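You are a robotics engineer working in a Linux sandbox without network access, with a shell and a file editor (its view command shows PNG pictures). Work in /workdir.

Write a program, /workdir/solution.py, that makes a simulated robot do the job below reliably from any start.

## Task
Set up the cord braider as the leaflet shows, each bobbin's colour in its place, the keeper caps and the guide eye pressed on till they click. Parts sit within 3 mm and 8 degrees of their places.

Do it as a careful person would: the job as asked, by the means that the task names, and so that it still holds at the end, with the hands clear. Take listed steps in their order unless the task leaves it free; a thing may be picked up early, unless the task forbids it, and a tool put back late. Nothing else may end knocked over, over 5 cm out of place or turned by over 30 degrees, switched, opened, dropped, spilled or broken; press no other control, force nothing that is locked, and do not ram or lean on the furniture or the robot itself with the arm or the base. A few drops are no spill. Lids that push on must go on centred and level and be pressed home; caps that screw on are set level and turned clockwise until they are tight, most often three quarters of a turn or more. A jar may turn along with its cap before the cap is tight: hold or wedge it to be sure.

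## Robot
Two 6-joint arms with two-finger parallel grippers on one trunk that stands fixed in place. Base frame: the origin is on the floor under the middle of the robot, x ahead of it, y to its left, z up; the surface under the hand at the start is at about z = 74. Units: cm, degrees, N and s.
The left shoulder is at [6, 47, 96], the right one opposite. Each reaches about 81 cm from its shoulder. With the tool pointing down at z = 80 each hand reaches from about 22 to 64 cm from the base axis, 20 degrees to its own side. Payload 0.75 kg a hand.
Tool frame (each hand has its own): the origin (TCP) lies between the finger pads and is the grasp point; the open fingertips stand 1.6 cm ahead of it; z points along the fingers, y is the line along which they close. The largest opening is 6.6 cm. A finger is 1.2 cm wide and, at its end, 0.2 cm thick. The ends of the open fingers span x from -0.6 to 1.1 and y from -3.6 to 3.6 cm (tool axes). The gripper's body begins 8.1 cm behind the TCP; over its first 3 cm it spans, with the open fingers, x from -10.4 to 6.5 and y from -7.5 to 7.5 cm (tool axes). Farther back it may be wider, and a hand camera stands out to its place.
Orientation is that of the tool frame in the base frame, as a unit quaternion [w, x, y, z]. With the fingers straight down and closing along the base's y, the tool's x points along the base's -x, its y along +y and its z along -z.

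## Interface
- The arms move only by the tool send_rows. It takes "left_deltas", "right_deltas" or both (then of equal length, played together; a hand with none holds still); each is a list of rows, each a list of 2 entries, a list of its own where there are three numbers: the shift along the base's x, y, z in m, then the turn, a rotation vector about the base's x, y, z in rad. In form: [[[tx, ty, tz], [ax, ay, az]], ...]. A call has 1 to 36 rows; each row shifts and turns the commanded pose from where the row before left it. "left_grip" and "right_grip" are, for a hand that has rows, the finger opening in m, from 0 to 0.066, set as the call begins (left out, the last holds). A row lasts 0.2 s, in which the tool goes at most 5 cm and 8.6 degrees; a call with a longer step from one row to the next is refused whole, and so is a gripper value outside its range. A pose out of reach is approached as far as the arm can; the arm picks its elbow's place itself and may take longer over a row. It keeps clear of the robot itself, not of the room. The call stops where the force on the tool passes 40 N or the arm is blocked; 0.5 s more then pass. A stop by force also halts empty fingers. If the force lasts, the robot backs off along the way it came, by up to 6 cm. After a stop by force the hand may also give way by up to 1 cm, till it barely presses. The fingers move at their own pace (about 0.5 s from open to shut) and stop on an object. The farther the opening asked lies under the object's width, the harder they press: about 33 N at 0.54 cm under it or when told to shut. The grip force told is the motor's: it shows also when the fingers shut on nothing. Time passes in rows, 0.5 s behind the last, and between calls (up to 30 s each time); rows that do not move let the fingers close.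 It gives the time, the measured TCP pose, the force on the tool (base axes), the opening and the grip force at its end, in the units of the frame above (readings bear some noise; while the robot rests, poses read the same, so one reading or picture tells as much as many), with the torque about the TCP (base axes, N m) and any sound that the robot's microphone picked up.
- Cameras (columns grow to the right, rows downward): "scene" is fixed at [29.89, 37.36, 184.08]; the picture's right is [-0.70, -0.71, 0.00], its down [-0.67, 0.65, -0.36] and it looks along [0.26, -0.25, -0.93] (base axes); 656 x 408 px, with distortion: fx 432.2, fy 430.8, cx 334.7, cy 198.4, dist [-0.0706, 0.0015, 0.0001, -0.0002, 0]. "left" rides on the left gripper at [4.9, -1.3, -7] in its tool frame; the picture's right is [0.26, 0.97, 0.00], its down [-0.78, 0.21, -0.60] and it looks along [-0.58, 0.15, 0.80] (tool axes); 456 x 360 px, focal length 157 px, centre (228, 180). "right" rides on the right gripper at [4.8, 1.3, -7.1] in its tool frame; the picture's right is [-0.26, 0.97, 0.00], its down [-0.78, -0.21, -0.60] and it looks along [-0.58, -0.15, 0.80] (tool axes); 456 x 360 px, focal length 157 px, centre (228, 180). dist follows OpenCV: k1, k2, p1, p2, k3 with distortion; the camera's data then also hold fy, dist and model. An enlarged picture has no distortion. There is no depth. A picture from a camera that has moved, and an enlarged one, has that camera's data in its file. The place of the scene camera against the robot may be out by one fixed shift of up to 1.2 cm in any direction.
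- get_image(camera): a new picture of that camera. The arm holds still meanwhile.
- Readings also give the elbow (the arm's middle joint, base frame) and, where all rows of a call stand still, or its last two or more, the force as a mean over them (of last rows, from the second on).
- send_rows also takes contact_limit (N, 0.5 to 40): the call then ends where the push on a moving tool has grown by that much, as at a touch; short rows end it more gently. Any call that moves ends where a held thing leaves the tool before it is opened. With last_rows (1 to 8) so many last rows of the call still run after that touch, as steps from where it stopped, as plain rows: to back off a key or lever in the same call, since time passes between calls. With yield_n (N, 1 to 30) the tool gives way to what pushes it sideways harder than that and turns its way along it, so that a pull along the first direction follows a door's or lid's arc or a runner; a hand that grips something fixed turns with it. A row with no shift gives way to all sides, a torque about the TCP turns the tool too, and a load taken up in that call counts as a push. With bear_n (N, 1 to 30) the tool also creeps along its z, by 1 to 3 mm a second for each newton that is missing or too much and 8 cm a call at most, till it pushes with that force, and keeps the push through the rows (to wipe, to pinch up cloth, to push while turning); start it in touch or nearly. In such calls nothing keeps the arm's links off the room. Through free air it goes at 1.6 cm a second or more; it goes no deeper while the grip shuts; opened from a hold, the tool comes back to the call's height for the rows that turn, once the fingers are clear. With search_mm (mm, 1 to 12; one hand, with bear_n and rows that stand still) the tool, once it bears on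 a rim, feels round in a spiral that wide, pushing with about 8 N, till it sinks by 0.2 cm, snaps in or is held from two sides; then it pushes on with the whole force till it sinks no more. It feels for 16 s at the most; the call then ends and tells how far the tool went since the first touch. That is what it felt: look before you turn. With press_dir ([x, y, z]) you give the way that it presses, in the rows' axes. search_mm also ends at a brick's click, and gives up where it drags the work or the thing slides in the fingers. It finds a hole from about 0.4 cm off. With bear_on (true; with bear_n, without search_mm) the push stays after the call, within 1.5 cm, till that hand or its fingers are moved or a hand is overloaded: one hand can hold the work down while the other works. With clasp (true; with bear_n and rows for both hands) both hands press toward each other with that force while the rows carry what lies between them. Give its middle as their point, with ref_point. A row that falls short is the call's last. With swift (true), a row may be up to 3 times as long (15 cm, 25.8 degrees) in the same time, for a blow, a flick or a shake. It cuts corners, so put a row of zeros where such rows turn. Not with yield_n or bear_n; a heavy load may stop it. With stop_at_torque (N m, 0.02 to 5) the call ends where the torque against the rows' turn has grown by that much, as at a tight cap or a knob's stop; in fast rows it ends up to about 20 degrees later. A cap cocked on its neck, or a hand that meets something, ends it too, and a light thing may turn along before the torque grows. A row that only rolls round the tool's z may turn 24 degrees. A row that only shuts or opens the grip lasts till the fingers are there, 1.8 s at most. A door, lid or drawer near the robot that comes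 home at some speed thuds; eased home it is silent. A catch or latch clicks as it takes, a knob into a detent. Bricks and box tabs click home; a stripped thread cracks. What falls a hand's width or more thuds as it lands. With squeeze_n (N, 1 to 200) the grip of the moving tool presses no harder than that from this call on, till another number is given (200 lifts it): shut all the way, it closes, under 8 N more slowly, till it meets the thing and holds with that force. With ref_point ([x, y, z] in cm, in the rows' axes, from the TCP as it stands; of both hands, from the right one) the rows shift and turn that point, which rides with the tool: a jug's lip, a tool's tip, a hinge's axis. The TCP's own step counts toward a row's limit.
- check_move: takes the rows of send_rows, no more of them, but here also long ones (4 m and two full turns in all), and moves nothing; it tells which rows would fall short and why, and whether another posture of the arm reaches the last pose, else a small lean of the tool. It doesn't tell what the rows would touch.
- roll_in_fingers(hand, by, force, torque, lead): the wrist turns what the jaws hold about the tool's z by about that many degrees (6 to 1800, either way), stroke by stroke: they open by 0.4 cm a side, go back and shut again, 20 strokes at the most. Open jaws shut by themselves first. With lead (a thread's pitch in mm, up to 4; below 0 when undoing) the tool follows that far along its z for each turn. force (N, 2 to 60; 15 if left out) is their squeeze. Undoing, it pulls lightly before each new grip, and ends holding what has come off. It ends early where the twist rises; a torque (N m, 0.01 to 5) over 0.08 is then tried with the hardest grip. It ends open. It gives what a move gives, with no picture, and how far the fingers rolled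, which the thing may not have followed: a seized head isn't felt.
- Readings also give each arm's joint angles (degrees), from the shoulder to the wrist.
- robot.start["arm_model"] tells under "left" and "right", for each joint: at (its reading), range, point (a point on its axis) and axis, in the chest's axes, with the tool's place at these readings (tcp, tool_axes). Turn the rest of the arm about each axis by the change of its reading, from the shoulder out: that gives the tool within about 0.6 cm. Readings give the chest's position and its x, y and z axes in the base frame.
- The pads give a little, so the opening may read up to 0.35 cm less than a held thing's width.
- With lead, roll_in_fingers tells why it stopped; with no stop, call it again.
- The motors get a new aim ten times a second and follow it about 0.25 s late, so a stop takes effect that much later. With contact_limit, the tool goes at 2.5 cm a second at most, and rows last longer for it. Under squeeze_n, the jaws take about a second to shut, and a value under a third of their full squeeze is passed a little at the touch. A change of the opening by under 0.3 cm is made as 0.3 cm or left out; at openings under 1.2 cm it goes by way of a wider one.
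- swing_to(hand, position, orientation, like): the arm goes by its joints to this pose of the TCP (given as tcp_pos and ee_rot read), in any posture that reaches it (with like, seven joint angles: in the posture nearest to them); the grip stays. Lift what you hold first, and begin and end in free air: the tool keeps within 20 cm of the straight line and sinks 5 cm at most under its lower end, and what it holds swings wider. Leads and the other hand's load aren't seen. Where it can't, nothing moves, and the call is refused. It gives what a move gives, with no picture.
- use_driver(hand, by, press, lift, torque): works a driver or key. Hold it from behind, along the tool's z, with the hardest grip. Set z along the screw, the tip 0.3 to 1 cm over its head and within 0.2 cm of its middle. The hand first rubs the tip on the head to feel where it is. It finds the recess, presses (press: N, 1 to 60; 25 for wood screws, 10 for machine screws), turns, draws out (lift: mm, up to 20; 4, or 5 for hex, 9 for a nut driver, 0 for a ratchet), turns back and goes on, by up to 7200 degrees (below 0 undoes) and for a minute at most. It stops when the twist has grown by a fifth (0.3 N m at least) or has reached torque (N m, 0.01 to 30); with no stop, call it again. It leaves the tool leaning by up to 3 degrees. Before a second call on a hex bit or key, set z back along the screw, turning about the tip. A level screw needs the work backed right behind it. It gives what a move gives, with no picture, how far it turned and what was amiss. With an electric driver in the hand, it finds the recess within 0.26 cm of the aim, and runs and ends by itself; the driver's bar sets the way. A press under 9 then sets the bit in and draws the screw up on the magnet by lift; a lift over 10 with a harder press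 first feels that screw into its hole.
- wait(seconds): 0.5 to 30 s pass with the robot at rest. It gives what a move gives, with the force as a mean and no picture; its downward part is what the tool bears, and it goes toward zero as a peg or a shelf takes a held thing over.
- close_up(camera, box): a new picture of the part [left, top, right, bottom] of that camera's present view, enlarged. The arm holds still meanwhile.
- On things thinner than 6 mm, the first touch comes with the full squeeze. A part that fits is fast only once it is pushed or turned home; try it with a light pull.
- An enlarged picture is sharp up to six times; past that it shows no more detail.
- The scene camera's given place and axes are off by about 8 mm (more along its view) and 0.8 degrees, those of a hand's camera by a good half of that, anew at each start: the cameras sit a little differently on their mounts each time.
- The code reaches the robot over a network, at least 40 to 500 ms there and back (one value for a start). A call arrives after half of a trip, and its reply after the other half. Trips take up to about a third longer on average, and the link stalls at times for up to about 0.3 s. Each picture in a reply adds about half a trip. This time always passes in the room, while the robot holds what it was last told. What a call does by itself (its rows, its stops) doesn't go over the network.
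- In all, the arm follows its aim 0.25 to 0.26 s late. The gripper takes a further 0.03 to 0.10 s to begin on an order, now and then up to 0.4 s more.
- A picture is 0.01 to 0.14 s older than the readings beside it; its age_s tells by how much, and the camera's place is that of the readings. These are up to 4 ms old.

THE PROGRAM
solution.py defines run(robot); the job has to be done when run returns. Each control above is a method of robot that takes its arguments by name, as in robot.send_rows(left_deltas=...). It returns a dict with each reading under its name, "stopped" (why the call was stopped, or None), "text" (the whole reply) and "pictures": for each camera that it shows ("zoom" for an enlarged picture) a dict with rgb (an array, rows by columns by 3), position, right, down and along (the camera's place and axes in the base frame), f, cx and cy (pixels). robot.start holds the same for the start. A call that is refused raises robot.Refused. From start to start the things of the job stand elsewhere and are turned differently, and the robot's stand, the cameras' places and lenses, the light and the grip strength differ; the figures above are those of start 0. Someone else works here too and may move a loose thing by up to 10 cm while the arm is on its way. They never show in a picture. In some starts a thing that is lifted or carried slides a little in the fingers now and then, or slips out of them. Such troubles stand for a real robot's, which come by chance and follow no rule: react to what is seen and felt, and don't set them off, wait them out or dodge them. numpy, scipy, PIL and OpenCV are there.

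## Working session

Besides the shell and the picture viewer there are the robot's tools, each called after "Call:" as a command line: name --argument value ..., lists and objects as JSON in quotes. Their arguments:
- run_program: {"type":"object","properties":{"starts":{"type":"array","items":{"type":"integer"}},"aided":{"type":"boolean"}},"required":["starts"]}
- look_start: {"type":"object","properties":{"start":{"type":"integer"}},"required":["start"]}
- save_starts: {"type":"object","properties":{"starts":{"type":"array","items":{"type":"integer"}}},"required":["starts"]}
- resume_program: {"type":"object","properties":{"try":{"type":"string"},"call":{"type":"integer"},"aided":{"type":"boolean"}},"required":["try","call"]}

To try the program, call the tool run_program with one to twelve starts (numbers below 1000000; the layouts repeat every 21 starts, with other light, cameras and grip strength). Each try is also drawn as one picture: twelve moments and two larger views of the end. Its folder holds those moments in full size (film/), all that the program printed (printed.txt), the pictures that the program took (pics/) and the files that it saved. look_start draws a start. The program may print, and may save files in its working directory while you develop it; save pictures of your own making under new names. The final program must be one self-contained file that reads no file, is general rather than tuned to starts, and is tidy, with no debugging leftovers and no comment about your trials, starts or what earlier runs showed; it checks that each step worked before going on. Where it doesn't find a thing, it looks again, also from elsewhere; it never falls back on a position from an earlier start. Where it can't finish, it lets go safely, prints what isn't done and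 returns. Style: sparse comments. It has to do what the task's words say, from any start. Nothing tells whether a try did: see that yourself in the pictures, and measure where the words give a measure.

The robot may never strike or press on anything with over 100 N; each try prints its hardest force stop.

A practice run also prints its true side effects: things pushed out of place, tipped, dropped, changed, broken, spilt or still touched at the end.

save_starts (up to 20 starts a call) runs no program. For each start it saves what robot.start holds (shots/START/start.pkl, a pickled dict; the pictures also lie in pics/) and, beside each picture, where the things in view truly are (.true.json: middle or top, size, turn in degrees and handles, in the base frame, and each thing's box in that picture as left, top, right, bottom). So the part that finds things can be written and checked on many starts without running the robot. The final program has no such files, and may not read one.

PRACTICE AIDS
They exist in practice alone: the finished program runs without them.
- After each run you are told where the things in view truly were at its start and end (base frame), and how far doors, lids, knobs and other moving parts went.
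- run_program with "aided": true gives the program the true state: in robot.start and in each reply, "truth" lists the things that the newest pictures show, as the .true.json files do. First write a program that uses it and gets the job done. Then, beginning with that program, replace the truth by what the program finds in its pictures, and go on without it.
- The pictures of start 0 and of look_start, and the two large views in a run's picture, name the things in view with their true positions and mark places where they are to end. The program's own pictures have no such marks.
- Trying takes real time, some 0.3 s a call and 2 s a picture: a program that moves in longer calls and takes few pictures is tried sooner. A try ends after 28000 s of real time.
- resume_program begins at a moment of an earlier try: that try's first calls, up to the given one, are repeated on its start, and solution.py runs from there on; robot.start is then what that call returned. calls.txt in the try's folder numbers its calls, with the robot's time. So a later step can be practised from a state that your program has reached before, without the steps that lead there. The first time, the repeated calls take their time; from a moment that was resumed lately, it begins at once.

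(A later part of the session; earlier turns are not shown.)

```bash
cd /workdir; ls; wc -l src/*; cat build.sh; ls ex | head -80
```

```text
build.sh
ex
mont.py
pics
runs
shots
solution.py
src
src_old
start0
   98 src/a_geom.py
   43 src/b_kin.py
  110 src/b_shape.py
  207 src/c_parts.py
  183 src/d_view.py
  220 src/f_arm.py
  156 src/g_find.py
  112 src/h_plan.py
  225 src/i_cell.py
  161 src/j_skill.py
  222 src/k_job.py
 1737 total
#!/bin/bash
# build.sh: debug build; build.sh final: without the lines marked #D and the hooks
cd /workdir
if [ "$1" = final ]; then cat src/*.py | grep -v '  #D$' > solution.py; else cat src/*.py ex/xcommon.py "$@" > solution.py; fi
python -m pyflakes solution.py 2>/dev/null; python -c "compile(open('solution.py').read(),'s','exec')"
an3.py
an3b.py
an3c.py
base0.py
bases.pkl
cal.pkl
chk1.py
col.py
d1.py
dev.py
dev2.py
e1.py
e2.py
errmodel.py
errmodel2.py
fa.py
fing.py
fing2.py
fit.pkl
fitbase.py
fitparts.py
i_job_old.py
k1.py
k2.py
kin0.py
lf.py
showlog.py
sim.py
t1.py
t2.py
t3.py
t4.py
t5.py
t6.py
t7.py
truth.py
undef.py
x3.py
x4.py
x5.py
x6.py
x7.py
x8.py
x9.py
xcommon.py
xlib.py
xs.py
```

```bash
cd /workdir; cat src/a_geom.py src/b_kin.py src/b_shape.py src/c_parts.py
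```

```text
"""Sets up the cord braider. Lengths are in cm and angles in radians unless named otherwise."""
import copy
import functools
import itertools
import re

import cv2
import numpy as np
from scipy.optimize import linear_sum_assignment
from scipy.sparse.csgraph import dijkstra
from scipy.spatial import ConvexHull
from scipy.spatial.transform import Rotation

DEG = np.pi / 180
EX, EY, EZ = np.eye(3)
SCALE = np.r_[1, 1, 1, DEG, DEG, DEG]


# ---------------------------------------------------------------- geometry

def rot(v):
    return cv2.Rodrigues(np.asarray(v, float))[0]


def rotvec(R):
    return Rotation.from_matrix(R[:3, :3]).as_rotvec()


def norm(v):
    return np.linalg.norm(v, axis=-1)


def unit(v):
    return v / np.maximum(norm(v), 1e-9)[..., None]


def pose(t=(0, 0, 0), R=np.eye(3)):
    T = np.zeros(np.broadcast_shapes(np.shape(t)[:-1], R.shape[:-2]) + (4, 4))
    T[..., :3, :3], T[..., :3, 3], T[..., 3, 3] = R[..., :3, :3], t, 1
    return T


def raised(T, height):
    return pose((0, 0, height)) @ T


def turn(v):
    return pose(R=rot(v))


def inv(T):
    return np.linalg.inv(T)


def apply(T, X):
    if T.ndim > 2:
        return X @ np.swapaxes(T[:, :3, :3], 1, 2) + T[:, None, :3, 3]
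    return np.asarray(X, float) @ T[:3, :3].T + T[:3, 3]


def nudged(T, d):
    """T shifted by d[:3] and turned about its own origin by d[3:], both in world axes."""
    return pose(T[:3, 3] + d[:3], rot(d[3:]) @ T[:3, :3])


def offset(T, T0):
    return np.r_[T[:3, 3] - T0[:3, 3], rotvec(T[:3, :3] @ T0[:3, :3].T)]


def swing(a, b):
    """The least rotation that takes direction a to direction b."""
    c = np.cross(a, b)
    if norm(c) < 1e-9:
        c = 1e-8 * np.cross(a, EX if abs(a[0]) < 0.9 else EY)
    return rot(unit(c) * np.arctan2(norm(c), np.dot(a, b)))


def heading(v):
    return np.arctan2(v[1], v[0])


def angle(a, b):
    return np.arccos(np.clip((a * b).sum(-1), -1, 1))


def lever(r):
    """Takes a small motion about one point to the same motion about a point r away."""
    A = np.eye(6)
    A[:3, 3:] = np.cross(np.eye(3), r).T
    return A


def spread(sigma, T=np.eye(4)):
    """The covariance, in world axes, of errors of these sizes (cm and degrees) along and about the axes of T."""
    A = np.kron(np.eye(2), T[:3, :3]) * (sigma * SCALE)
    return A @ A.T


# ---------------------------------------------------------------- arm kinematics

UPPER, CRANK_ANGLE, FORE, HAND = np.hypot(5.955, 30), np.arctan2(5.955, 30), 30.0, 19.98


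def euler_zy(a, b):
    ca, sa, cb, sb = np.cos(a), np.sin(a), np.cos(b), np.sin(b)
    return np.stack([ca * cb, -sa, ca * sb, sa * cb, ca, sa * sb, -sb, 0 * sa, cb], -1).reshape(*np.shape(a), 3, 3)


def elbow(shoulder, q):
    return shoulder + euler_zy(q[..., 0], q[..., 1]) @ [5.955, 0, 30]


def forward(shoulder, q):
    a, b, c, d, e, f = np.moveaxis(q, -1, 0)
    fore = euler_zy(a, b + c)
    R = fore @ euler_zy(d, e) @ euler_zy(f, 0 * f)
    return pose(elbow(shoulder, q) + FORE * fore[..., 2] + HAND * R[..., 2], R)


def jacobian(q):
    T = forward(np.zeros(3), q + np.vstack([np.zeros(6), 1e-5 * np.eye(6)]))
    return np.array([offset(moved, T[0]) for moved in T[1:]]).T / 1e-5


def inverse(shoulder, T):
    """Joint angles, with the wrist bent downward, for a stack of tool poses; NaN where out of reach."""
    d = T[..., :3, 3] - HAND * T[..., :3, 2] - shoulder
    c = ((d * d).sum(-1) - UPPER ** 2 - FORE ** 2) / (2 * UPPER * FORE)
    bend = np.arccos(np.where(np.abs(c) < 1, c, np.nan))
    waist = np.arctan2(d[..., 1], d[..., 0])
    lift = np.arctan2(norm(d[..., :2]), d[..., 2]) - np.arctan2(FORE * np.sin(bend), UPPER + FORE * np.cos(bend))
    W = np.swapaxes(euler_zy(waist, lift + bend), -1, -2) @ T[..., :3, :3]
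    return np.stack([waist, lift - CRANK_ANGLE, bend + CRANK_ANGLE, np.arctan2(W[..., 1, 2], W[..., 0, 2]),
                     np.arccos(np.clip(W[..., 2, 2], -1, 1)), np.arctan2(W[..., 2, 1], -W[..., 2, 0])], -1)


def hand_axes(azimuth, lean):
    """Tool axes with the jaws level and the fingers leaning from straight down toward the azimuth."""
    return euler_zy(*np.broadcast_arrays(azimuth, np.pi - lean))


# ---------------------------------------------------------------- shapes

def box_corners(lo, hi):
    return np.array(list(itertools.product(*zip(lo, hi))), float)


def skin_points(corners, spacing):
    """Points on the surface of the convex hull of the corners, about spacing apart."""
    corners = np.asarray(corners, float)
    points = [corners]
    for face in corners[ConvexHull(corners).simplices]:
        n = int(np.ceil(norm(face - face[[1, 2, 0]]).max() / spacing * 2))
        points.append(np.array([(i, j, n - i - j) for i in range(n + 1) for j in range(n + 1 - i)]) @ face / n)
    points = np.vstack(points)
    return points[np.sort(np.unique(np.floor(points / spacing), axis=0, return_index=True)[1])]


class Shape:
    """A rigid thing: convex solids, and the edges by which a camera knows it."""

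    def __init__(self, spacing=0.2):
        self.spacing = spacing
        self.hulls, self.corners, self.cones, self.bodies = [], [], [], []
        self.fixed = np.zeros((0, 7))

    def line(self, a, b, sign=0):
        self.fixed = np.vstack([self.fixed, self._samples(a, b, sign)])
        return self

    def _samples(self, a, b, sign=0):
        a, b = np.asarray(a, float), np.asarray(b, float)
        n = max(1, int(norm(b - a) / self.spacing))
        s = (np.arange(n)[:, None] + 0.5) / n
        return np.c_[a + s * (b - a), np.tile(np.r_[unit(b - a), sign], (n, 1))]

    def loop(self, points):
        for a, b in zip(points, np.roll(points, -1, axis=0)):
            self.line(a, b)
        return self

    def circle(self, r, z, at=(0, 0), sign=0):
        n = max(10, int(2 * np.pi * r / self.spacing))
        a = np.arange(n) * 2 * np.pi / n
        c, s, o = np.cos(a), np.sin(a), np.ones(n)
        self.fixed = np.vstack([self.fixed, np.c_[at[0] + r * c, at[1] + r * s, z * o, -s, c, 0 * o, sign * o]])
        return self

    def solid(self, points):
        points = np.asarray(points, float)
        self.hulls.append(np.unique(ConvexHull(points).equations.round(5), axis=0))
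        self.corners.append(points)
        return self

    def box(self, lo, hi, edges=True):
        points = box_corners(lo, hi)
        if edges:
            for a, b in itertools.combinations(points, 2):
                if np.count_nonzero(a != b) == 1:
                    self.line(a, b)
        self.bodies.append((points.mean(0), np.ptp(points, axis=0) / 2, False))
        return self.solid(points)

    def lathe(self, profile, at=(0, 0), edges=True):
        """A convex turned piece; profile lists (radius, z) from the bottom up."""
        if edges:
            for r, z in profile:
                self.circle(r, z, at)
            self.cones += [(at, *p, *q) for p, q in zip(profile, profile[1:])]
        r, z = np.array(profile, float).T
        self.bodies.append((np.r_[at, (z[0] + z[-1]) / 2], np.r_[r.max(), r.max(), np.ptp(z) / 2], True))
        a = np.arange(20) * np.pi / 10
        return self.solid([(at[0] + r * np.cos(b), at[1] + r * np.sin(b), z) for r, z in profile for b in a])

    def bounds(self):
        points = np.vstack(self.corners)
        return box_corners(points.min(0), points.max(0))

    def hides(self, eye, X, skin=0.02):
        """Which of the points X lie behind this shape, shrunk by skin, as seen from eye."""
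        hidden = np.zeros(len(X), bool)
        for planes in self.hulls:
            start = X @ planes[:, :3].T + planes[:, 3] + skin
            slope = (eye - X) @ planes[:, :3].T
            s = -start / np.where(np.abs(slope) < 1e-9, 1e-9, slope)
            enter = np.where(slope < 0, s, 0).max(1, initial=0)
            hidden |= enter < np.where(slope >= 0, s, 1).min(1, initial=1)
        return hidden

    def edges(self, eye):
        """Rows of point, tangent and contrast sign for the edges that show from eye."""
        rows = [self.fixed]
        for at, r0, z0, r1, z1 in self.cones:
            d = eye[:2] - at
            c = (r0 + (r1 - r0) * (eye[2] - z0) / (z1 - z0)) / max(norm(d), 1e-6)
            if abs(c) < 1:
                for a in heading(d) + np.array([1, -1]) * np.arccos(c):
                    u = np.array([np.cos(a), np.sin(a)])
                    rows.append(self._samples(np.r_[at + r0 * u, z0], np.r_[at + r1 * u, z1]))
        rows = np.vstack(rows)
        return rows[~self.hides(eye, rows[:, :3])]

    def distance(self, X):
        best = np.full(X.shape[:-1], np.inf)
        for centre, half, round_ in self.bodies:
            d = np.abs(X - centre)
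            d = np.stack([norm(d[..., :2]), d[..., 2]], -1) - half[1:] if round_ else d - half
            best = np.minimum(best, norm(np.maximum(d, 0)) + np.minimum(d.max(-1), 0))
        return best


# ---------------------------------------------------------------- the kit and the hand

TABLE, DECK = 74.0, 78.6
HOLES = np.array([(4.4, 4.4), (4.4, -4.4), (-4.4, 4.4), (-4.4, -4.4)])
EYE_SEAT, OPEN = (0, 0, 12.9), 6.6


def base_shape():
    s = Shape(0.3).box((-8.2, -11, -1.8), (8.2, 11, 0))
    for at in ((4.4, 0), (-4.4, 0), (0, 4.4), (0, -4.4)):
        s.circle(2.97, 0, at, -1).circle(3.32, 0, at, 1).circle(0.435, 0.02, at, 1)
    for at in HOLES:
        s.circle(0.51, 0, at)
    for y in (9, -9):
        s.box((-1.09, y - 1.09, 0), (1.09, y + 1.09, 3.13)).circle(0.5, 3.13, (0, y))
    s.box((-0.49, -16.89, -0.5), (0.49, -15.91, 1.55))
    s.box((-8.8, -19.2, -4.6), (8.8, 11.2, -3.6), False).box((-7.6, -10.4, -3.4), (7.6, 10.4, -1.8), False)
    s.lathe([(2.3, -3.4), (2.3, -1.0)], (0, -16.4), False).lathe([(1.1, -1.0), (1.1, -0.5)], (0, -16.4), False)
    return s.box((-1.5, -15, -3.4), (1.5, -10, -2.0), False)


def carrier_shape():
    s = Shape(0.12).lathe([(0.3, 0), (0.45, 0.2), (0.45, 1.6)]).lathe([(1.7, 1.6), (1.7, 1.9)])
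    return s.lathe([(1.0, 1.9), (1.0, 3.2)]).lathe([(0.4, 3.2), (0.4, 9.2), (0.28, 9.5)])


def bobbin_shape():
    s = Shape(0.15).lathe([(1.9, 0), (1.9, 0.3)]).lathe([(1.76, 0.3), (1.76, 4.9)], edges=False)
    s.cones.append(((0, 0), 1.76, 0.3, 1.76, 4.9))
    s.lathe([(1.9, 4.9), (1.9, 5.2)])
    for r, z in itertools.product((1.67, 0.76), (0, 5.2)):
        s.circle(r, z)
    return s


def arch_shape():
    s = Shape(0.25).box((-10.2, -1.4, 12.5), (10.2, 1.4, 13.7)).circle(0.79, 13.7)
    for x in (9, -9):
        s.lathe([(0.35, 0), (0.5, 0.2), (0.5, 12.5)], (x, 0))
    return s


def crank_shape():
    s = Shape(0.12).box((-1.2, -1.2, 0), (1.2, 1.2, 2.0)).box((1.2, -0.65, 1.3), (5.6, 0.65, 2.0))
    s.loop([(0.55, 0.55, 2), (0.55, -0.55, 2), (-0.55, -0.55, 2), (-0.55, 0.55, 2)])
    knob = [(0.55, 2.0), (0.96, 2.93), (0.93, 4.8), (0.78, 5.0)]
    s.cones += [((4.85, 0), *p, *q) for p, q in zip(knob, knob[1:])]
    return s.lathe(knob, (4.85, 0), False).circle(0.85, 4.95, (4.85, 0))


def cap_shape():
    return Shape(0.08).lathe([(0.95, 0), (0.95, 1.17), (0.71, 1.49)]).circle(0.47, 0)


def eye_shape():
    s = Shape(0.08).lathe([(0.55, 0), (0.66, 0.2), (0.66, 0.8)]).lathe([(1.18, 0.8), (1.18, 1.68), (1.12, 1.8)])
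    return s.circle(0.485, 1.8)


BASE = base_shape()
STAND = Shape().box((-20, -70, TABLE), (17.6, 70, 83.4), False)
LEAFLET = Shape().box((-0.3, -21.5, 0), (0.5, 21.5, 30), False)
ARCH_BLOCK = (-11.2, -2.5, -0.6), (11.2, 2.5, 3.4)
CRANK_BLOCK = (-6.45, -2.8, -2), (9.05, 2.8, 0)

# Finger points are (x, distance outward from the pad, z) in the tool's axes.
FINGER_TIP = np.array([(0.8, 0, 1.6), (-0.12, 0, 1.6), (0.8, 0.29, 1.6), (-0.12, 0.29, 1.6), (-2.8, 0.78, -5.7),
                       (-2.7, 3.0, -5.7), (1.85, 2.5, -3.4), (1.8, 0.55, -3.6), (2.1, 0.8, -5.8)])
FINGER_ROOT = np.array([(1.8, 0.6, -3.6), (1.85, 2.5, -3.4), (2.2, 3.3, -4.1), (1.9, 4.6, -5.1), (2.2, 0.8, -5.8),
                        (2.1, 4.8, -5.9), (-2.8, 0.8, -5.7), (-2.8, 4.2, -5.7), (-2.8, 0.8, -8.2), (2.2, 0.8, -8.2),
                        (2.1, 4.2, -8.2), (-2.8, 4.2, -8.2)])
HAND_BLOCKS = [((-2.8, -7.3, -11.6), (1.6, 7.3, -8.1)), ((-10.4, -2.3, -14.5), (-2.8, 2.3, -9.6)),
               ((-3.6, -3.6, -23), (3.2, 3.6, -11.6))]
HAND_CAMERA = [(x, y, z) for x, z in ((1.6, -8.1), (4.3, -7.5), (5.6, -6.6), (6.6, -7.9), (5.3, -9), (1.6, -9.5))
               for y in (-2.2, 2.2)]


@functools.cache
def fingers(gap):
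    s = Shape(0.1)
    for side in (1, -1):
        def place(p):
            return (np.asarray(p, float) + [0, gap / 2, 0]) * [1, side, 1]
        s.solid(place(FINGER_TIP)).solid(place(FINGER_ROOT))
        s.line(place((0.8, 0, 1.6)), place((-0.12, 0, 1.6))).line(place((-0.18, 0.02, 1.43)), place((-2.2, 0.6, -4)))
        s.line(place((0.85, 0.39, 1.37)), place((1.75, 2.29, -3)))
    return s


def hand_shape():
    s = Shape().box((-2.8, -7.5, -8.1), (2.2, 7.5, -3), False).box((-2, -5.5, -3), (1.8, 5.5, 1.6), False)
    for lo, hi in HAND_BLOCKS + [(np.min(HAND_CAMERA, 0), np.max(HAND_CAMERA, 0))]:
        s.box(lo, hi, False)
    return s


HAND_SHAPE, FOREARM = hand_shape(), Shape().lathe([(4.5, -3), (4.5, 33)], edges=False)
FINGER_POINTS = np.vstack([FINGER_TIP[:4], skin_points(FINGER_TIP, 0.9), skin_points(FINGER_ROOT, 1.5)])
BODY_POINTS = np.vstack([skin_points(HAND_CAMERA, 1.0)] + [skin_points(box_corners(*b), spacing)
                                                           for b, spacing in zip(HAND_BLOCKS, (1.6, 1.6, 3.0))])


def hand_points(gap):
    one = FINGER_POINTS + [0, gap / 2, 0]
    return np.vstack([one, one * [1, -1, 1], BODY_POINTS])


# Tints: red over green, green over blue, and brightness, as logarithms relative to the table top.
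BROWN, WOOD, RED, BLUE, GOLD, ORANGE, GREEN, WHITE, GREY, DARK = 1 << np.arange(10)
METAL = WHITE | GREY | DARK
TINTS = np.array([(BROWN, 0.02, 0, 0), (BROWN, 0.04, 0.02, -0.6), (WOOD, 0.04, 0.13, 0.25), (WOOD, 0.07, 0.17, -0.3),
                  (RED, 0.55, -0.16, 0), (RED, 1.3, -0.15, -0.3), (BLUE, -0.3, -0.75, 0.1), (BLUE, -0.5, -1, 0),
                  (GOLD, 0.07, 0.55, 0.4), (GOLD, 0.11, 1, -0.1), (ORANGE, 0.43, 0.5, 0.2), (ORANGE, 0.52, 0.9, -0.1),
                  (GREEN, -0.6, 0, -0.2), (WHITE, -0.17, -0.2, 0.8), (GREY, -0.17, -0.21, 0.2), (DARK, -0.18, -0.24, -0.65)])
PAD = np.array([0.3, 0, 1.0])
ALL_ROUND, SIDEWAYS, ANY_WAY = range(0, 360, 10), range(-100, 101, 4), range(-180, 180, 4)


class Kind:
    """A kind of thing: the tints of its solids, how it can lie, the turns that leave it alike, and its grips.

    A grip is (lowest point of the fingertips, width, cost, azimuths, leans, cants of the jaws), in degrees.
    """

    def __init__(self, name, shape, paints, rests=((0, 0, 0),), turns=(0,), opening=OPEN, grips=()):
        self.name, self.shape, self.opening = name, shape, opening
        self.turns, self.turned = np.array([turn(a * DEG * EZ) for a in turns]), len(turns) > 2
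        self.points = np.vstack([skin_points(c, 1.0) for c in shape.corners])
        self.size = norm(np.ptp(self.points, axis=0))
        self.rests = [turn(np.multiply(r, DEG)) for r in rests]
        self.rests = [raised(T, -apply(T, self.points)[:, 2].min()) for T in self.rests]
        areas = [ConvexHull(c).area for c in shape.corners]
        spots = [0.15 * c.mean(0) + 0.85 * skin_points(c, np.sqrt(area / 30)) for c, area in zip(shape.corners, areas)]
        counts = [len(s) for s in spots]
        self.spots, self.paints = np.vstack(spots), np.repeat(paints, counts)
        self.weights = np.repeat(np.divide(areas, counts), counts) / sum(areas)
        self.loose = bool(grips)
        if grips:
            rows = [(*point, width, cost + (angles[2] / 14) ** 2, *np.radians(angles))
                    for point, width, cost, *ranges in grips for angles in itertools.product(*ranges)]
            x, y, z, self.width, self.cost, azimuth, lean, cant = np.array(rows).T
            axes = Rotation.from_rotvec(np.outer(cant, EX)).as_matrix() @ hand_axes(azimuth, lean)
            z = z + 0.6 * np.maximum(np.cos(lean), 0) + 0.7 * np.abs(np.sin(lean))
            self.grasps = pose(np.c_[x, y, z], axes) @ pose(-PAD)


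def tipped(*angles):
    return [(0, a, 0) for a in angles]


def round_grips(width, heights, leans):
    """A plain grip for a turned part, and higher or canted ones for tight spots."""
    steep = [a for a in leans if 24 < abs(a) < 64]
    return [((0, 0, heights[0]), width, 0, [0], leans, [0]), ((0, 0, heights[1]), width, 4, [0], steep, (-14, 0, 14))]


CARRIER = Kind("carrier", carrier_shape(), [METAL, DARK, DARK, METAL], tipped(0, 49, 100), ALL_ROUND, 5.4,
               [((0, 0, z), 0.8, cost, [0], SIDEWAYS, [0]) for z, cost in ((3.7, 0), (5.6, 3), (7.4, 7))])
BOBBINS = {name: Kind(name + " bobbin", bobbin_shape(), [tint | WHITE, tint, tint | WHITE], tipped(0, 90), ALL_ROUND, OPEN,
                      round_grips(3.8, (2.4, 3.3), SIDEWAYS)) for name, tint in (("blue", BLUE), ("red", RED), ("gold", GOLD))}
CAP = Kind("keeper cap", cap_shape(), [ORANGE], tipped(0, 90, 180), ALL_ROUND, 4.6, round_grips(1.9, (0.36, 0.5), ANY_WAY))
EYE = Kind("guide eye", eye_shape(), [WHITE | GREY] * 2, tipped(0, 90, 180), ALL_ROUND, 5.0,
           round_grips(2.36, (1.0, 1.1), ANY_WAY))
ARCH = Kind("guide arch", arch_shape(), [METAL] * 3, [(86, 0, 0), (180, 0, 0)], (0, 180), 6.0,
            [((x, 0, 12.2), 2.95, 0.2 * x * x, [0], range(-72, 73, 6), range(-36, 37, 6)) for x in range(-6, 7, 2)])
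CRANK = Kind("crank", crank_shape(), [DARK | GREY, DARK | GREY, RED], [(0, 16, 0), (90, 0, 0), (-90, 0, 0)], (0,), 5.2,
             [((0, 0, 0.5), 2.55, 0, (0, 180), SIDEWAYS, range(-18, 19, 6)), ((4.85, 0, 3.0), 1.9, 3, ALL_ROUND, SIDEWAYS, [0])])
ARCH_HOLDER = Kind("arch holder", Shape().box(*ARCH_BLOCK), [WOOD])
CRANK_HOLDER = Kind("crank holder", Shape().box(*CRANK_BLOCK), [WOOD])
CARRIER_HOLDER = Kind("carrier holder", Shape().box((-6.6, -6.2, 0), (6.6, 6.2, 2.2)), [WOOD])
# What to look for, in this order: the kind, the tint to start from, and what it consists of (kind, how deep it sits).
SOUGHT = [(Kind("arch in its holder", arch_shape().box(*ARCH_BLOCK), [METAL] * 3 + [WOOD]), WOOD, {ARCH: 3.4, ARCH_HOLDER: 0}),
          (Kind("crank on its holder", crank_shape().box(*CRANK_BLOCK), [DARK | GREY, DARK | GREY, RED, WOOD]), WOOD,
           {CRANK: 1.6, CRANK_HOLDER: 0})]
SOUGHT += [(kind, tint, {kind: 0}) for kind, tint in (
    (CARRIER_HOLDER, WOOD), (ARCH_HOLDER, WOOD), (CRANK_HOLDER, WOOD), (BOBBINS["blue"], BLUE), (BOBBINS["gold"], GOLD),
    (BOBBINS["red"], RED), (CAP, ORANGE), (CRANK, RED), (ARCH, GREY | WHITE), (CARRIER, DARK), (EYE, WHITE))]
COUNTS = {kind: 1 for kind, _, _ in SOUGHT[2:]} | {CARRIER: 4, CAP: 4, BOBBINS["red"]: 2}


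class Thing:
    """Something on the table. sunk is how far it has to rise to come free."""

    def __init__(self, shape, T, kind=None, sunk=0.0):
        self.shape, self.T, self.kind, self.sunk = shape, T, kind, sunk
        self.loose = kind is not None and kind.loose

    def box(self):
        return apply(self.T, self.shape.bounds())

    def distance(self, X):
        return self.shape.distance(apply(inv(self.T), X))

    def spots(self):
        return apply(self.T, self.kind.spots)

    def upright(self):
        return self.T[2, 2] > 0.95

    def snaps(self):
        return self.kind in (CAP, EYE) and self.sunk > 0


def part(kind, T, sunk=0.0):
    return Thing(kind.shape, T, kind, sunk)
```

```bash
cd /workdir; cat src/d_view.py src/f_arm.py
```

```text
# ---------------------------------------------------------------- pictures

class View:
    """A picture with its camera pose T; blockers are (shape, pose in the camera frame) pairs."""

    def __init__(self, picture, T=None, blockers=()):
        self.rgb = np.asarray(picture["rgb"], np.float32)
        self.f = np.array([picture["f"], picture.get("fy", picture["f"])])
        self.centre = np.array([picture["cx"], picture["cy"]]) - 0.5
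        self.k = picture["dist"][:2] if "dist" in picture else (0, 0)
        self.size = np.array(self.rgb.shape[1::-1])
        self.T = camera_pose(picture) if T is None else T
        self.blockers = list(blockers)
        c = np.log(self.rgb[::4, ::4].reshape(-1, 3) + 3)
        brown = np.all((c[:, :2] - c[:, 1:] > 0.08) & (c[:, :2] - c[:, 1:] < 0.42), axis=1)
        self.table = np.median(c[brown] if brown.any() else c, axis=0)
        self.tone = np.log(cv2.GaussianBlur(self.rgb, (0, 0), 0.7) + 0.6 * np.median(self.rgb) + 10)

    def local(self, X):
        return (np.asarray(X, float) - self.T[:3, 3]) @ self.T[:3, :3]

    def project(self, X):
        C = self.local(X)
        n = C[..., :2] / np.maximum(C[..., 2:], 0.3)
        r2 = np.minimum((n * n).sum(-1, keepdims=True), 2.0)
        return n * (1 + self.k[0] * r2 + self.k[1] * r2 * r2) * self.f + self.centre

    def ray(self, u):
        n = m = (np.asarray(u, float) - self.centre) / self.f
        for _ in range(6):
            r2 = (n * n).sum(-1, keepdims=True)
            n = m / (1 + self.k[0] * r2 + self.k[1] * r2 * r2)
        return unit(np.concatenate([n, np.ones_like(n[..., :1])], -1) @ self.T[:3, :3].T)

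    def on_level(self, u, z):
        d = self.ray(u)
        return self.T[:3, 3] + d * (z - self.T[2, 3]) / np.minimum(d[..., 2:], -1e-3)

    def scale(self, T):
        """Pixels to the centimetre at the origin of T."""
        return self.f[0] / max(self.local(T[:3, 3])[2], 0.5 * norm(self.local(T[:3, 3])))

    def inside(self, u, margin=2):
        return np.all((u >= margin) & (u <= self.size - 1 - margin), axis=-1)

    def shows(self, X, others=()):
        C = self.local(X)
        seen = self.inside(self.project(X)) & (C[:, 2] > 1)
        skin = 2.5 / self.f[0]
        for shape, T in self.blockers + [(s, inv(self.T) @ P) for s, P in others]:
            back = inv(T)
            seen[seen] = ~shape.hides(back[:3, 3], apply(back, C[seen]), -skin * norm(T[:3, 3]))
        return seen

    def crop(self, X, margin):
        u, part_view = self.project(X), copy.copy(self)
        lo = np.clip(u.min(0) - margin, 0, self.size - 8).astype(int)
        hi = np.clip(u.max(0) + margin, lo + 8, self.size).astype(int)
        part_view.rgb, part_view.tone = (image[lo[1]:hi[1], lo[0]:hi[0]] for image in (self.rgb, self.tone))
        part_view.centre, part_view.size = self.centre - lo, hi - lo
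        return part_view

    def cover(self, items, grow):
        """A mask of what the blockers and the (shape, pose) items cover, widened by grow pixels."""
        mask = np.zeros(self.size[::-1], np.uint8)
        for shape, T in [(shape, self.T @ P) for shape, P in self.blockers] + items:
            for corners in shape.corners:
                if self.local(apply(T, corners))[:, 2].max() > 1:
                    cv2.fillConvexPoly(mask, cv2.convexHull(self.project(apply(T, corners)).astype(np.int32)), 1)
        return cv2.dilate(mask, np.ones((2 * grow + 1,) * 2, np.uint8))

    def tints(self, u):
        """The tint at each of a two-dimensional array of pixels; none outside the picture."""
        rgb, known = sample(self.rgb, u), TINTS[:, 1:] * [1, 1, 0.25]
        c = (np.log(rgb + 3) - self.table) @ [[1, 0, 1 / 12], [-1, 1, 1 / 12], [0, -1, 1 / 12]]
        nearest = (c @ known.T - 0.5 * norm(known) ** 2).argmax(-1)
        return TINTS[nearest, 0].astype(int) * (self.inside(u) & rgb.any(-1))

    def outline(self, shape, T, others=()):
        """World points, pixels, picture normals and contrast signs of the visible edges."""
        rows = shape.edges(apply(inv(T), self.T[:3, 3]))
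        rows = rows[self.shows(apply(T, rows[:, :3]), others)]
        X = apply(T, rows[:, :3])
        u = self.project(X)
        t = unit(self.project(X + 0.01 * rows[:, 3:6] @ T[:3, :3].T) - u)
        return X, u, np.c_[-t[:, 1], t[:, 0]], rows[:, 6]

    def steps(self, u, n, sign, reach):
        """Offsets and strengths of the colour steps along each normal."""
        s = np.arange(-reach - 2, reach + 3)
        line = u[:, None] + s[None, :, None] * n[:, None]
        side = 1.5 * np.c_[-n[:, 1], n[:, 0]][:, None]
        a, b, c = (sample(self.tone, line + k * side) for k in (-1, 0, 1))
        mean = (a + b + c) / 3
        g = (mean[:, 2:] - mean[:, :-2]) / 2
        m = norm(g) * (g.sum(-1) * sign[:, None] >= 0)
        lo, mid, hi = m[:, :-2], m[:, 1:-1], m[:, 2:]
        peak = (mid > lo) & (mid >= hi) & (mid > 0.012) & (norm(a - c)[:, 2:-2] / 3 < 0.6 * mid + 0.005)
        shift = np.clip(0.5 * (hi - lo) / np.maximum(2 * mid - lo - hi, 1e-6), -0.5, 0.5)
        return s[2:-2] + shift, peak * mid ** 2 / (mid ** 2 + 0.04 ** 2)


def camera_pose(picture):
    axes = np.array([picture["right"], picture["down"], picture["along"]], float).T
    return pose(picture["position"], rot(rotvec(axes)))


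def sample(image, u):
    u = np.asarray(u, np.float32)
    return cv2.remap(image, u[..., 0], u[..., 1], cv2.INTER_LINEAR, borderMode=cv2.BORDER_REPLICATE)


class Fit:
    """A fitted pose, the share of its visible edges that were found, their count, and how firmly they hold it."""

    def __init__(self, T, share=0.0, count=0, info=np.zeros((6, 6)), pull=np.zeros(6)):
        self.T, self.share, self.count, self.info, self.pull = T, share, count, info, pull


def edge_terms(shape, T, view, reach, others=()):
    X, u, n, sign = view.outline(shape, T, others)
    if len(X) == 0:
        return np.zeros((0, 6)), np.zeros((0, 2 * reach + 1)), np.zeros((0, 2 * reach + 1))
    G = np.stack([((view.project(X + 0.01 * e) - u) * n).sum(1) * 100 for e in np.eye(3)], 1)
    return (np.c_[G, np.cross(X - T[:3, 3], G)], *view.steps(u, n, sign, reach))


def refine(shape, T, views, sigma, reach=6, others=(), prior=None):
    """Pulls the shape's edges onto those in the views; sigma is the covariance about the prior."""
    prior = T if prior is None else prior
    stiff = np.linalg.inv(sigma)
    for span in (reach, max(3, reach // 2), 3):
        J, where, strength = map(np.vstack, zip(*[edge_terms(shape, T, v, span, others) for v in views]))
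        if len(J) < 8:
            return Fit(T)
        d, pull = np.zeros(6), offset(prior, T)
        for width in np.geomspace(span / 2, 0.6, 6):
            w = strength * np.exp(-0.5 * ((where - (J @ d)[:, None]) / width) ** 2)
            w /= w.sum(1, keepdims=True) + 0.25
            info = J.T @ (J * w.sum(1)[:, None])
            d = np.linalg.solve(info + stiff, J.T @ (w * where).sum(1) + stiff @ pull)
        T = nudged(T, d)
    found = (strength * (np.abs(where - (J @ d)[:, None]) < 1.3)).max(1)
    return Fit(T, float(np.minimum(found / 0.35, 1).mean()), len(J), info, stiff @ offset(T, prior))


def slide(shape, T, view, reach, others=(), keep=3):
    """The best places for the shape when slid across the picture by up to reach pixels: (score, its point, pixel)."""
    X, u, n, sign = view.outline(shape, T, others)
    if len(X) < 8:
        return []
    pick = np.linspace(0, len(X) - 1, min(len(X), 160)).astype(int)
    u, n, sign = u[pick], n[pick], sign[pick]
    step = max(1.5, reach / 22)
    tone = cv2.GaussianBlur(view.tone, (0, 0), 0.6 * step)
    gx, gy = (cv2.Sobel(tone, cv2.CV_32F, *o, scale=step / 8) for o in ((1, 0), (0, 1)))
    s = np.arange(-round(reach / step), round(reach / step) + 1) * step
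    shifts = np.stack(np.meshgrid(s, s), -1).reshape(-1, 2)
    at = u[:, None] + shifts
    ax, ay = sample(gx, at), sample(gy, at)
    nx, ny = n.astype(np.float32).T[:, :, None, None]
    across, along = ax * nx + ay * ny, ay * nx - ax * ny
    m = np.maximum(norm(across) - 1.5 * norm(along), 0) * (across.sum(-1) * sign[:, None] >= 0) * view.inside(at)
    score = (m / (m + 0.05)).mean(0).reshape(len(s), len(s)).astype(np.float32)
    peaks = np.flatnonzero(score >= cv2.dilate(score, np.ones((5, 5))))
    peaks = peaks[np.argsort(-score.flat[peaks])[:keep]]
    return [(score.flat[i], apply(inv(T), X.mean(0)), view.project(X.mean(0)) + shifts[i]) for i in peaks]


def locate(shape, guesses, view, sigma, reach, others=(), tries=3):
    """Finds the shape within reach pixels of where one of the guessed poses puts it."""
    guesses = np.reshape(guesses, (-1, 4, 4))
    found = [(*s, T) for T in guesses for s in slide(shape, T, view, reach, others)]
    fits = [Fit(guesses[0])]
    for _, point, pixel, T in sorted(found, key=lambda s: -s[0])[:tries]:
        for _ in range(2):
            X = apply(T, point)
            G = (view.project(X + 0.01 * np.eye(3)) - view.project(X)).T * 100 @ lever(X - T[:3, 3])[:3]
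            T = nudged(T, sigma @ G.T @ np.linalg.solve(G @ sigma @ G.T + np.eye(2), pixel - view.project(X)))
        fits.append(refine(shape, T, [view], sigma, int(np.clip(reach / 4, 4, 10)), others))
    return max(fits, key=lambda f: f.share * min(f.count, 60))


# ---------------------------------------------------------------- arm control

DEAD_BAND = np.array([0.32, 0.85, -0.5, 0.18, 0.15, 0.35]) * DEG
JOINT_LOW = np.array([-120, -60, 29, -150, 14, -165]) * DEG
JOINT_HIGH = np.array([120, 68.5, 158, 150, 118, 165]) * DEG
# Calibration state: shoulder shift, joint offsets, camera mount, and joint errors that fade with travel.
SHOULDER, ZERO, MOUNT, LOCAL = slice(0, 3), slice(3, 9), slice(9, 15), slice(15, 21)
LOCAL_SPREAD = np.array([0.12, 0.2, 0.25, 0.3, 0.4, 0.3]) * DEG
CALIBRATION_SPREAD = np.r_[[0.9] * 3, np.array([1.5, 2, 2.5, 3, 3.5, 3]) * DEG, [0.4] * 3, [0.4 * DEG] * 3, LOCAL_SPREAD]
FIT_FLOOR = np.diag(np.r_[[0.015] * 3, [0.05 * DEG] * 3] ** 2)


class Trouble(Exception):
    """A step did not go as planned."""


class Lost(Trouble):
    """The held part left the fingers."""


class Link:
    """The robot's controls. A click can be reported by any of them, so all replies are listened to."""

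    def __init__(self, robot):
        self.robot, self.start, self.clicks = robot, robot.start, 0

    def call(self, control, **arguments):
        try:
            reply = getattr(self.robot, control)(**arguments)
        except self.robot.Refused as refusal:
            raise Trouble("refused: %s" % refusal)
        self.clicks += len(re.findall("heard.*(?:snap|click)", reply["text"]))
        heard(reply)  #D
        return reply

    def picture(self, camera, box=None):
        if box is None:
            return self.call("get_image", camera=camera)["pictures"][camera]
        return self.call("close_up", camera=camera, box=np.round(box).astype(int).tolist())["pictures"]["zoom"]

    def view(self, camera, lens, points=None, margin=0.0):
        """A picture through the lens, enlarged on the points if there are any."""
        if points is None:
            return View(self.picture(camera), lens.T, lens.blockers)
        u = np.clip(lens.project(points), 0, lens.size)
        pad = margin * lens.f[0] / max(lens.local(points)[:, 2].min(), 3)
        half = lens.size / 2 * np.clip(((np.ptp(u, axis=0) + 2 * pad) / lens.size).max(), 1 / 6, 1)
        middle = np.clip((u.min(0) + u.max(0)) / 2, half, lens.size - half)
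        view = View(self.picture(camera, np.r_[middle - half, middle + half]), lens.T, lens.blockers)
        view.table = lens.table
        return view

    def mosaic(self, camera, lens, points):
        """One large picture, pieced together from a plain one and enlarged ones of the points."""
        spots, size = lens.project(points), (3.3 * lens.size).astype(int)
        n = (np.stack(np.meshgrid(*map(np.arange, size)), -1) + 0.5 - size / 2) / (3 * lens.f[0])
        rays = apply(lens.T, 100 * np.dstack([n, np.ones(size[::-1])]))
        view = self.view(camera, lens)
        u = view.project(rays)
        rgb = sample(view.rgb, u) * view.inside(u, 1)[..., None]
        for cell in itertools.product(range(3), repeat=2):
            box = np.clip(np.array([np.subtract(cell, 0.03), np.add(cell, 1.03)]) / 3, 0, 1) * lens.size
            if np.all((spots > box[0]) & (spots < box[1]), axis=1).any():
                view = View(self.picture(camera, box.ravel()), lens.T)
                u = view.project(rays)
                inside = view.inside(u, 1) & rgb.any(-1)
                piece = sample(view.rgb, u)[inside]
                rgb[inside] = piece * np.median((rgb[inside][::16] + 1) / (piece[::16] + 1), axis=0)
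        return View(dict(rgb=rgb, f=3 * lens.f[0], cx=size[0] / 2, cy=size[1] / 2), lens.T, lens.blockers)


class Arm:
    """One arm. Joint angles are as read; poses are true ones, by a calibration learnt from its camera."""

    def __init__(self, link, name):
        self.link, self.name = link, name
        self.side = 1 if name == "left" else -1
        model = link.start["arm_model"][name]
        self.shoulder = np.add(link.start["chest position"], model["point"][1])
        self.x, self.P = np.zeros(21), np.diag(CALIBRATION_SPREAD ** 2)
        self.q = None
        self.read(link.start)
        self.aim, self.lead = self.q.copy(), np.zeros(6)
        picture = link.start["pictures"][name]
        self.given_mount = inv(forward(self.shoulder, self.q)) @ camera_pose(picture)
        self.first_view = View(picture)
        self.held, self.hold = None, None

    def read(self, reply):
        name = self.name
        q = np.radians(reply[name + "_joint angles"])[[0, 1, 3, 4, 5, 6]] * np.array([1, 0, 0, 1, 0, 1]).choose(
            [1, -self.side])
        w, *xyz = reply[name + "_ee_rot"]
        T, J = forward(self.shoulder, q), jacobian(q)
        weight = 1 / np.r_[[0.01] * 3, [0.001] * 3]
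        miss = offset(pose(reply[name + "_tcp_pos"], Rotation.from_quat([*xyz, w]).as_matrix()), T)
        A = J * weight[:, None]
        q = q + np.linalg.solve(A.T @ A + np.eye(6) / 0.0006 ** 2, A.T @ (miss * weight))
        if self.q is not None:
            fade = np.ones(21)
            fade[LOCAL] = np.exp(-norm(q - self.q) / 1.2 - 0.01)
            self.x *= fade
            self.P = self.P * np.outer(fade, fade) + np.diag((1 - fade ** 2) * CALIBRATION_SPREAD ** 2)
        self.q, self.gap = q, reply[name + "_finger_gap"]
        self.force = np.array(reply.get(name + "_mean force", reply[name + "_contact_force"]))

    def chain(self, q=None):
        return self.shoulder + self.x[SHOULDER], (self.q if q is None else q) + self.x[ZERO] + self.x[LOCAL]

    def tool(self, q=None):
        return forward(*self.chain(q))

    def mount(self):
        return nudged(self.given_mount, self.x[MOUNT])

    def joints(self, T):
        return inverse(self.shoulder + self.x[SHOULDER], T) - self.x[ZERO] - self.x[LOCAL]

    def reaches(self, T):
        q = self.joints(T)
        return np.all((q >= JOINT_LOW) & (q <= JOINT_HIGH), axis=-1)

    def sensitivity(self, point):
        """How the calibration moves a point that rides with the camera."""
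        T, J = self.tool(), jacobian(self.chain()[1])
        H = np.zeros((6, 21))
        H[:3, SHOULDER] = np.eye(3)
        H[:, ZERO] = H[:, LOCAL] = lever(point - T[:3, 3]) @ J
        H[:, MOUNT] = lever(point - (T @ self.mount())[:3, 3]) @ np.kron(np.eye(2), T[:3, :3])
        return H

    def learn(self, H, fit, expected, floor=FIT_FLOOR):
        """Kalman update from a thing seen at fit.T that is known to be at expected; H moves its seen pose."""
        soften = np.linalg.inv(np.eye(6) + fit.info @ floor)
        info, drive = soften @ fit.info, soften @ (fit.info @ offset(expected, fit.T) - fit.pull)
        gain = self.P @ H.T @ np.linalg.inv(np.eye(6) + info @ H @ self.P @ H.T)
        self.x = self.x + gain @ drive
        self.P = self.P - gain @ info @ H @ self.P

    def send(self, path, gap=None):
        """Runs one row for each set of joint angles in path."""
        for first in range(0, len(path), 36):
            rows = path[first:first + 36]
            poses = forward(self.shoulder, np.array([self.aim, *rows]))
            steps = [offset(b, a) for a, b in zip(poses, poses[1:])]
            call = {self.name + "_deltas": [[(d[:3] / 100).tolist(), d[3:].round(9).tolist()] for d in steps]}
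            if gap is not None:
                call[self.name + "_grip"] = gap / 100
            reply = self.link.call("send_rows", **call)
            self.read(reply)
            self.aim = np.array(rows[-1])
            if reply["stopped"] or "out of reach" in reply["text"]:
                self.aim, self.lead = self.q.copy(), np.zeros(6)
                if self.held and "left the tool" in str(reply["stopped"]):
                    raise Lost("the %s slipped out of the fingers" % self.held.kind.name)
                raise Trouble(reply["stopped"] or "the %s hand fell short" % self.name)

    def ramp(self, goal, speed=4.0, start=None):
        start = self.aim if start is None else start
        a, b = (forward(self.shoulder, q) for q in (start, goal))
        n = max(norm(offset(b, a)[:3]) / speed, np.abs(goal - start).max() / (1.6 * speed * DEG), 1)
        for n in range(int(np.ceil(n)), 400):
            path = [start + (goal - start) * k / n for k in range(n + 1)]
            poses = forward(self.shoulder, np.array(path))
            steps = np.array([offset(b, a) for a, b in zip(poses, poses[1:])])
            if norm(steps[:, :3]).max() < 1.15 * speed and norm(steps[:, 3:]).max() < 8 * DEG:
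                break
        return path[1:]

    def line(self, T, speed=1.5, start=None):
        start = self.tool(self.aim if start is None else start)
        d = offset(T, start)
        n = int(np.ceil(max(norm(d[:3]) / speed, norm(d[3:]) / (3 * DEG), 1)))
        path = [self.joints(nudged(start, d * k / n)) for k in range(1, n + 1)]
        if not np.isfinite(path).all() or np.abs(np.diff([self.aim, *path], axis=0)).max() > 25 * DEG:
            raise Trouble("no straight way for the %s hand" % self.name)
        return path

    def settle(self, path):
        """Runs the path, then works the joints' friction loose with a dying wiggle."""
        wiggle = [path[-1] + (-1) ** k * a * DEAD_BAND for k, a in enumerate(np.linspace(2.2, 0.3, 8))]
        self.send([*path, *np.minimum(wiggle, JOINT_HIGH + DEG), path[-1]])
        self.aim, self.lead = self.q.copy(), np.zeros(6)

    def go(self, T, within=0.1):
        """Goes straight to T and corrects till the readings are within that distance of it."""
        self.settle(self.line(T))
        for _ in range(5):
            miss = offset(T, self.tool())
            note("    go", miss / SCALE)  #D
            if norm(miss[:3]) < within and norm(miss[3:]) < 0.8 * DEG + 0.1 * within:
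                break
            self.creep(T)

    def creep(self, T, learn=0.7):
        """Eases toward T, leading each joint by as much as it has been lagging."""
        goal, band = self.joints(T), np.abs(DEAD_BAND)
        way = np.clip((goal - self.q) / (0.12 * DEG), -1, 1)
        lag = self.lead + learn * (self.aim - self.q - self.lead)
        self.lead = lag + way * np.maximum(0.7 * band - lag * np.sign(way), 0)
        self.follow(T)

    def follow(self, T, speed=0.5):
        path = self.line(T, speed, self.aim - self.lead)
        self.send([q + self.lead for q in path + path[-1:] * 2])

    def grip(self, gap):
        self.send([self.aim] * 3, gap)

    def lens(self, q=None):
        """The hand's camera at these joint angles, with the fingers and what they hold before it."""
        lens, back = copy.copy(self.first_view), inv(self.mount())
        lens.T = self.tool(q) @ self.mount()
        lens.blockers = [(fingers(round(self.gap, 1)), back)] + ([(self.held.shape, back @ self.hold)] if self.held else [])
        return lens

    def view(self, points=None, margin=0.0):
        return self.link.view(self.name, self.lens(), points, margin)
```

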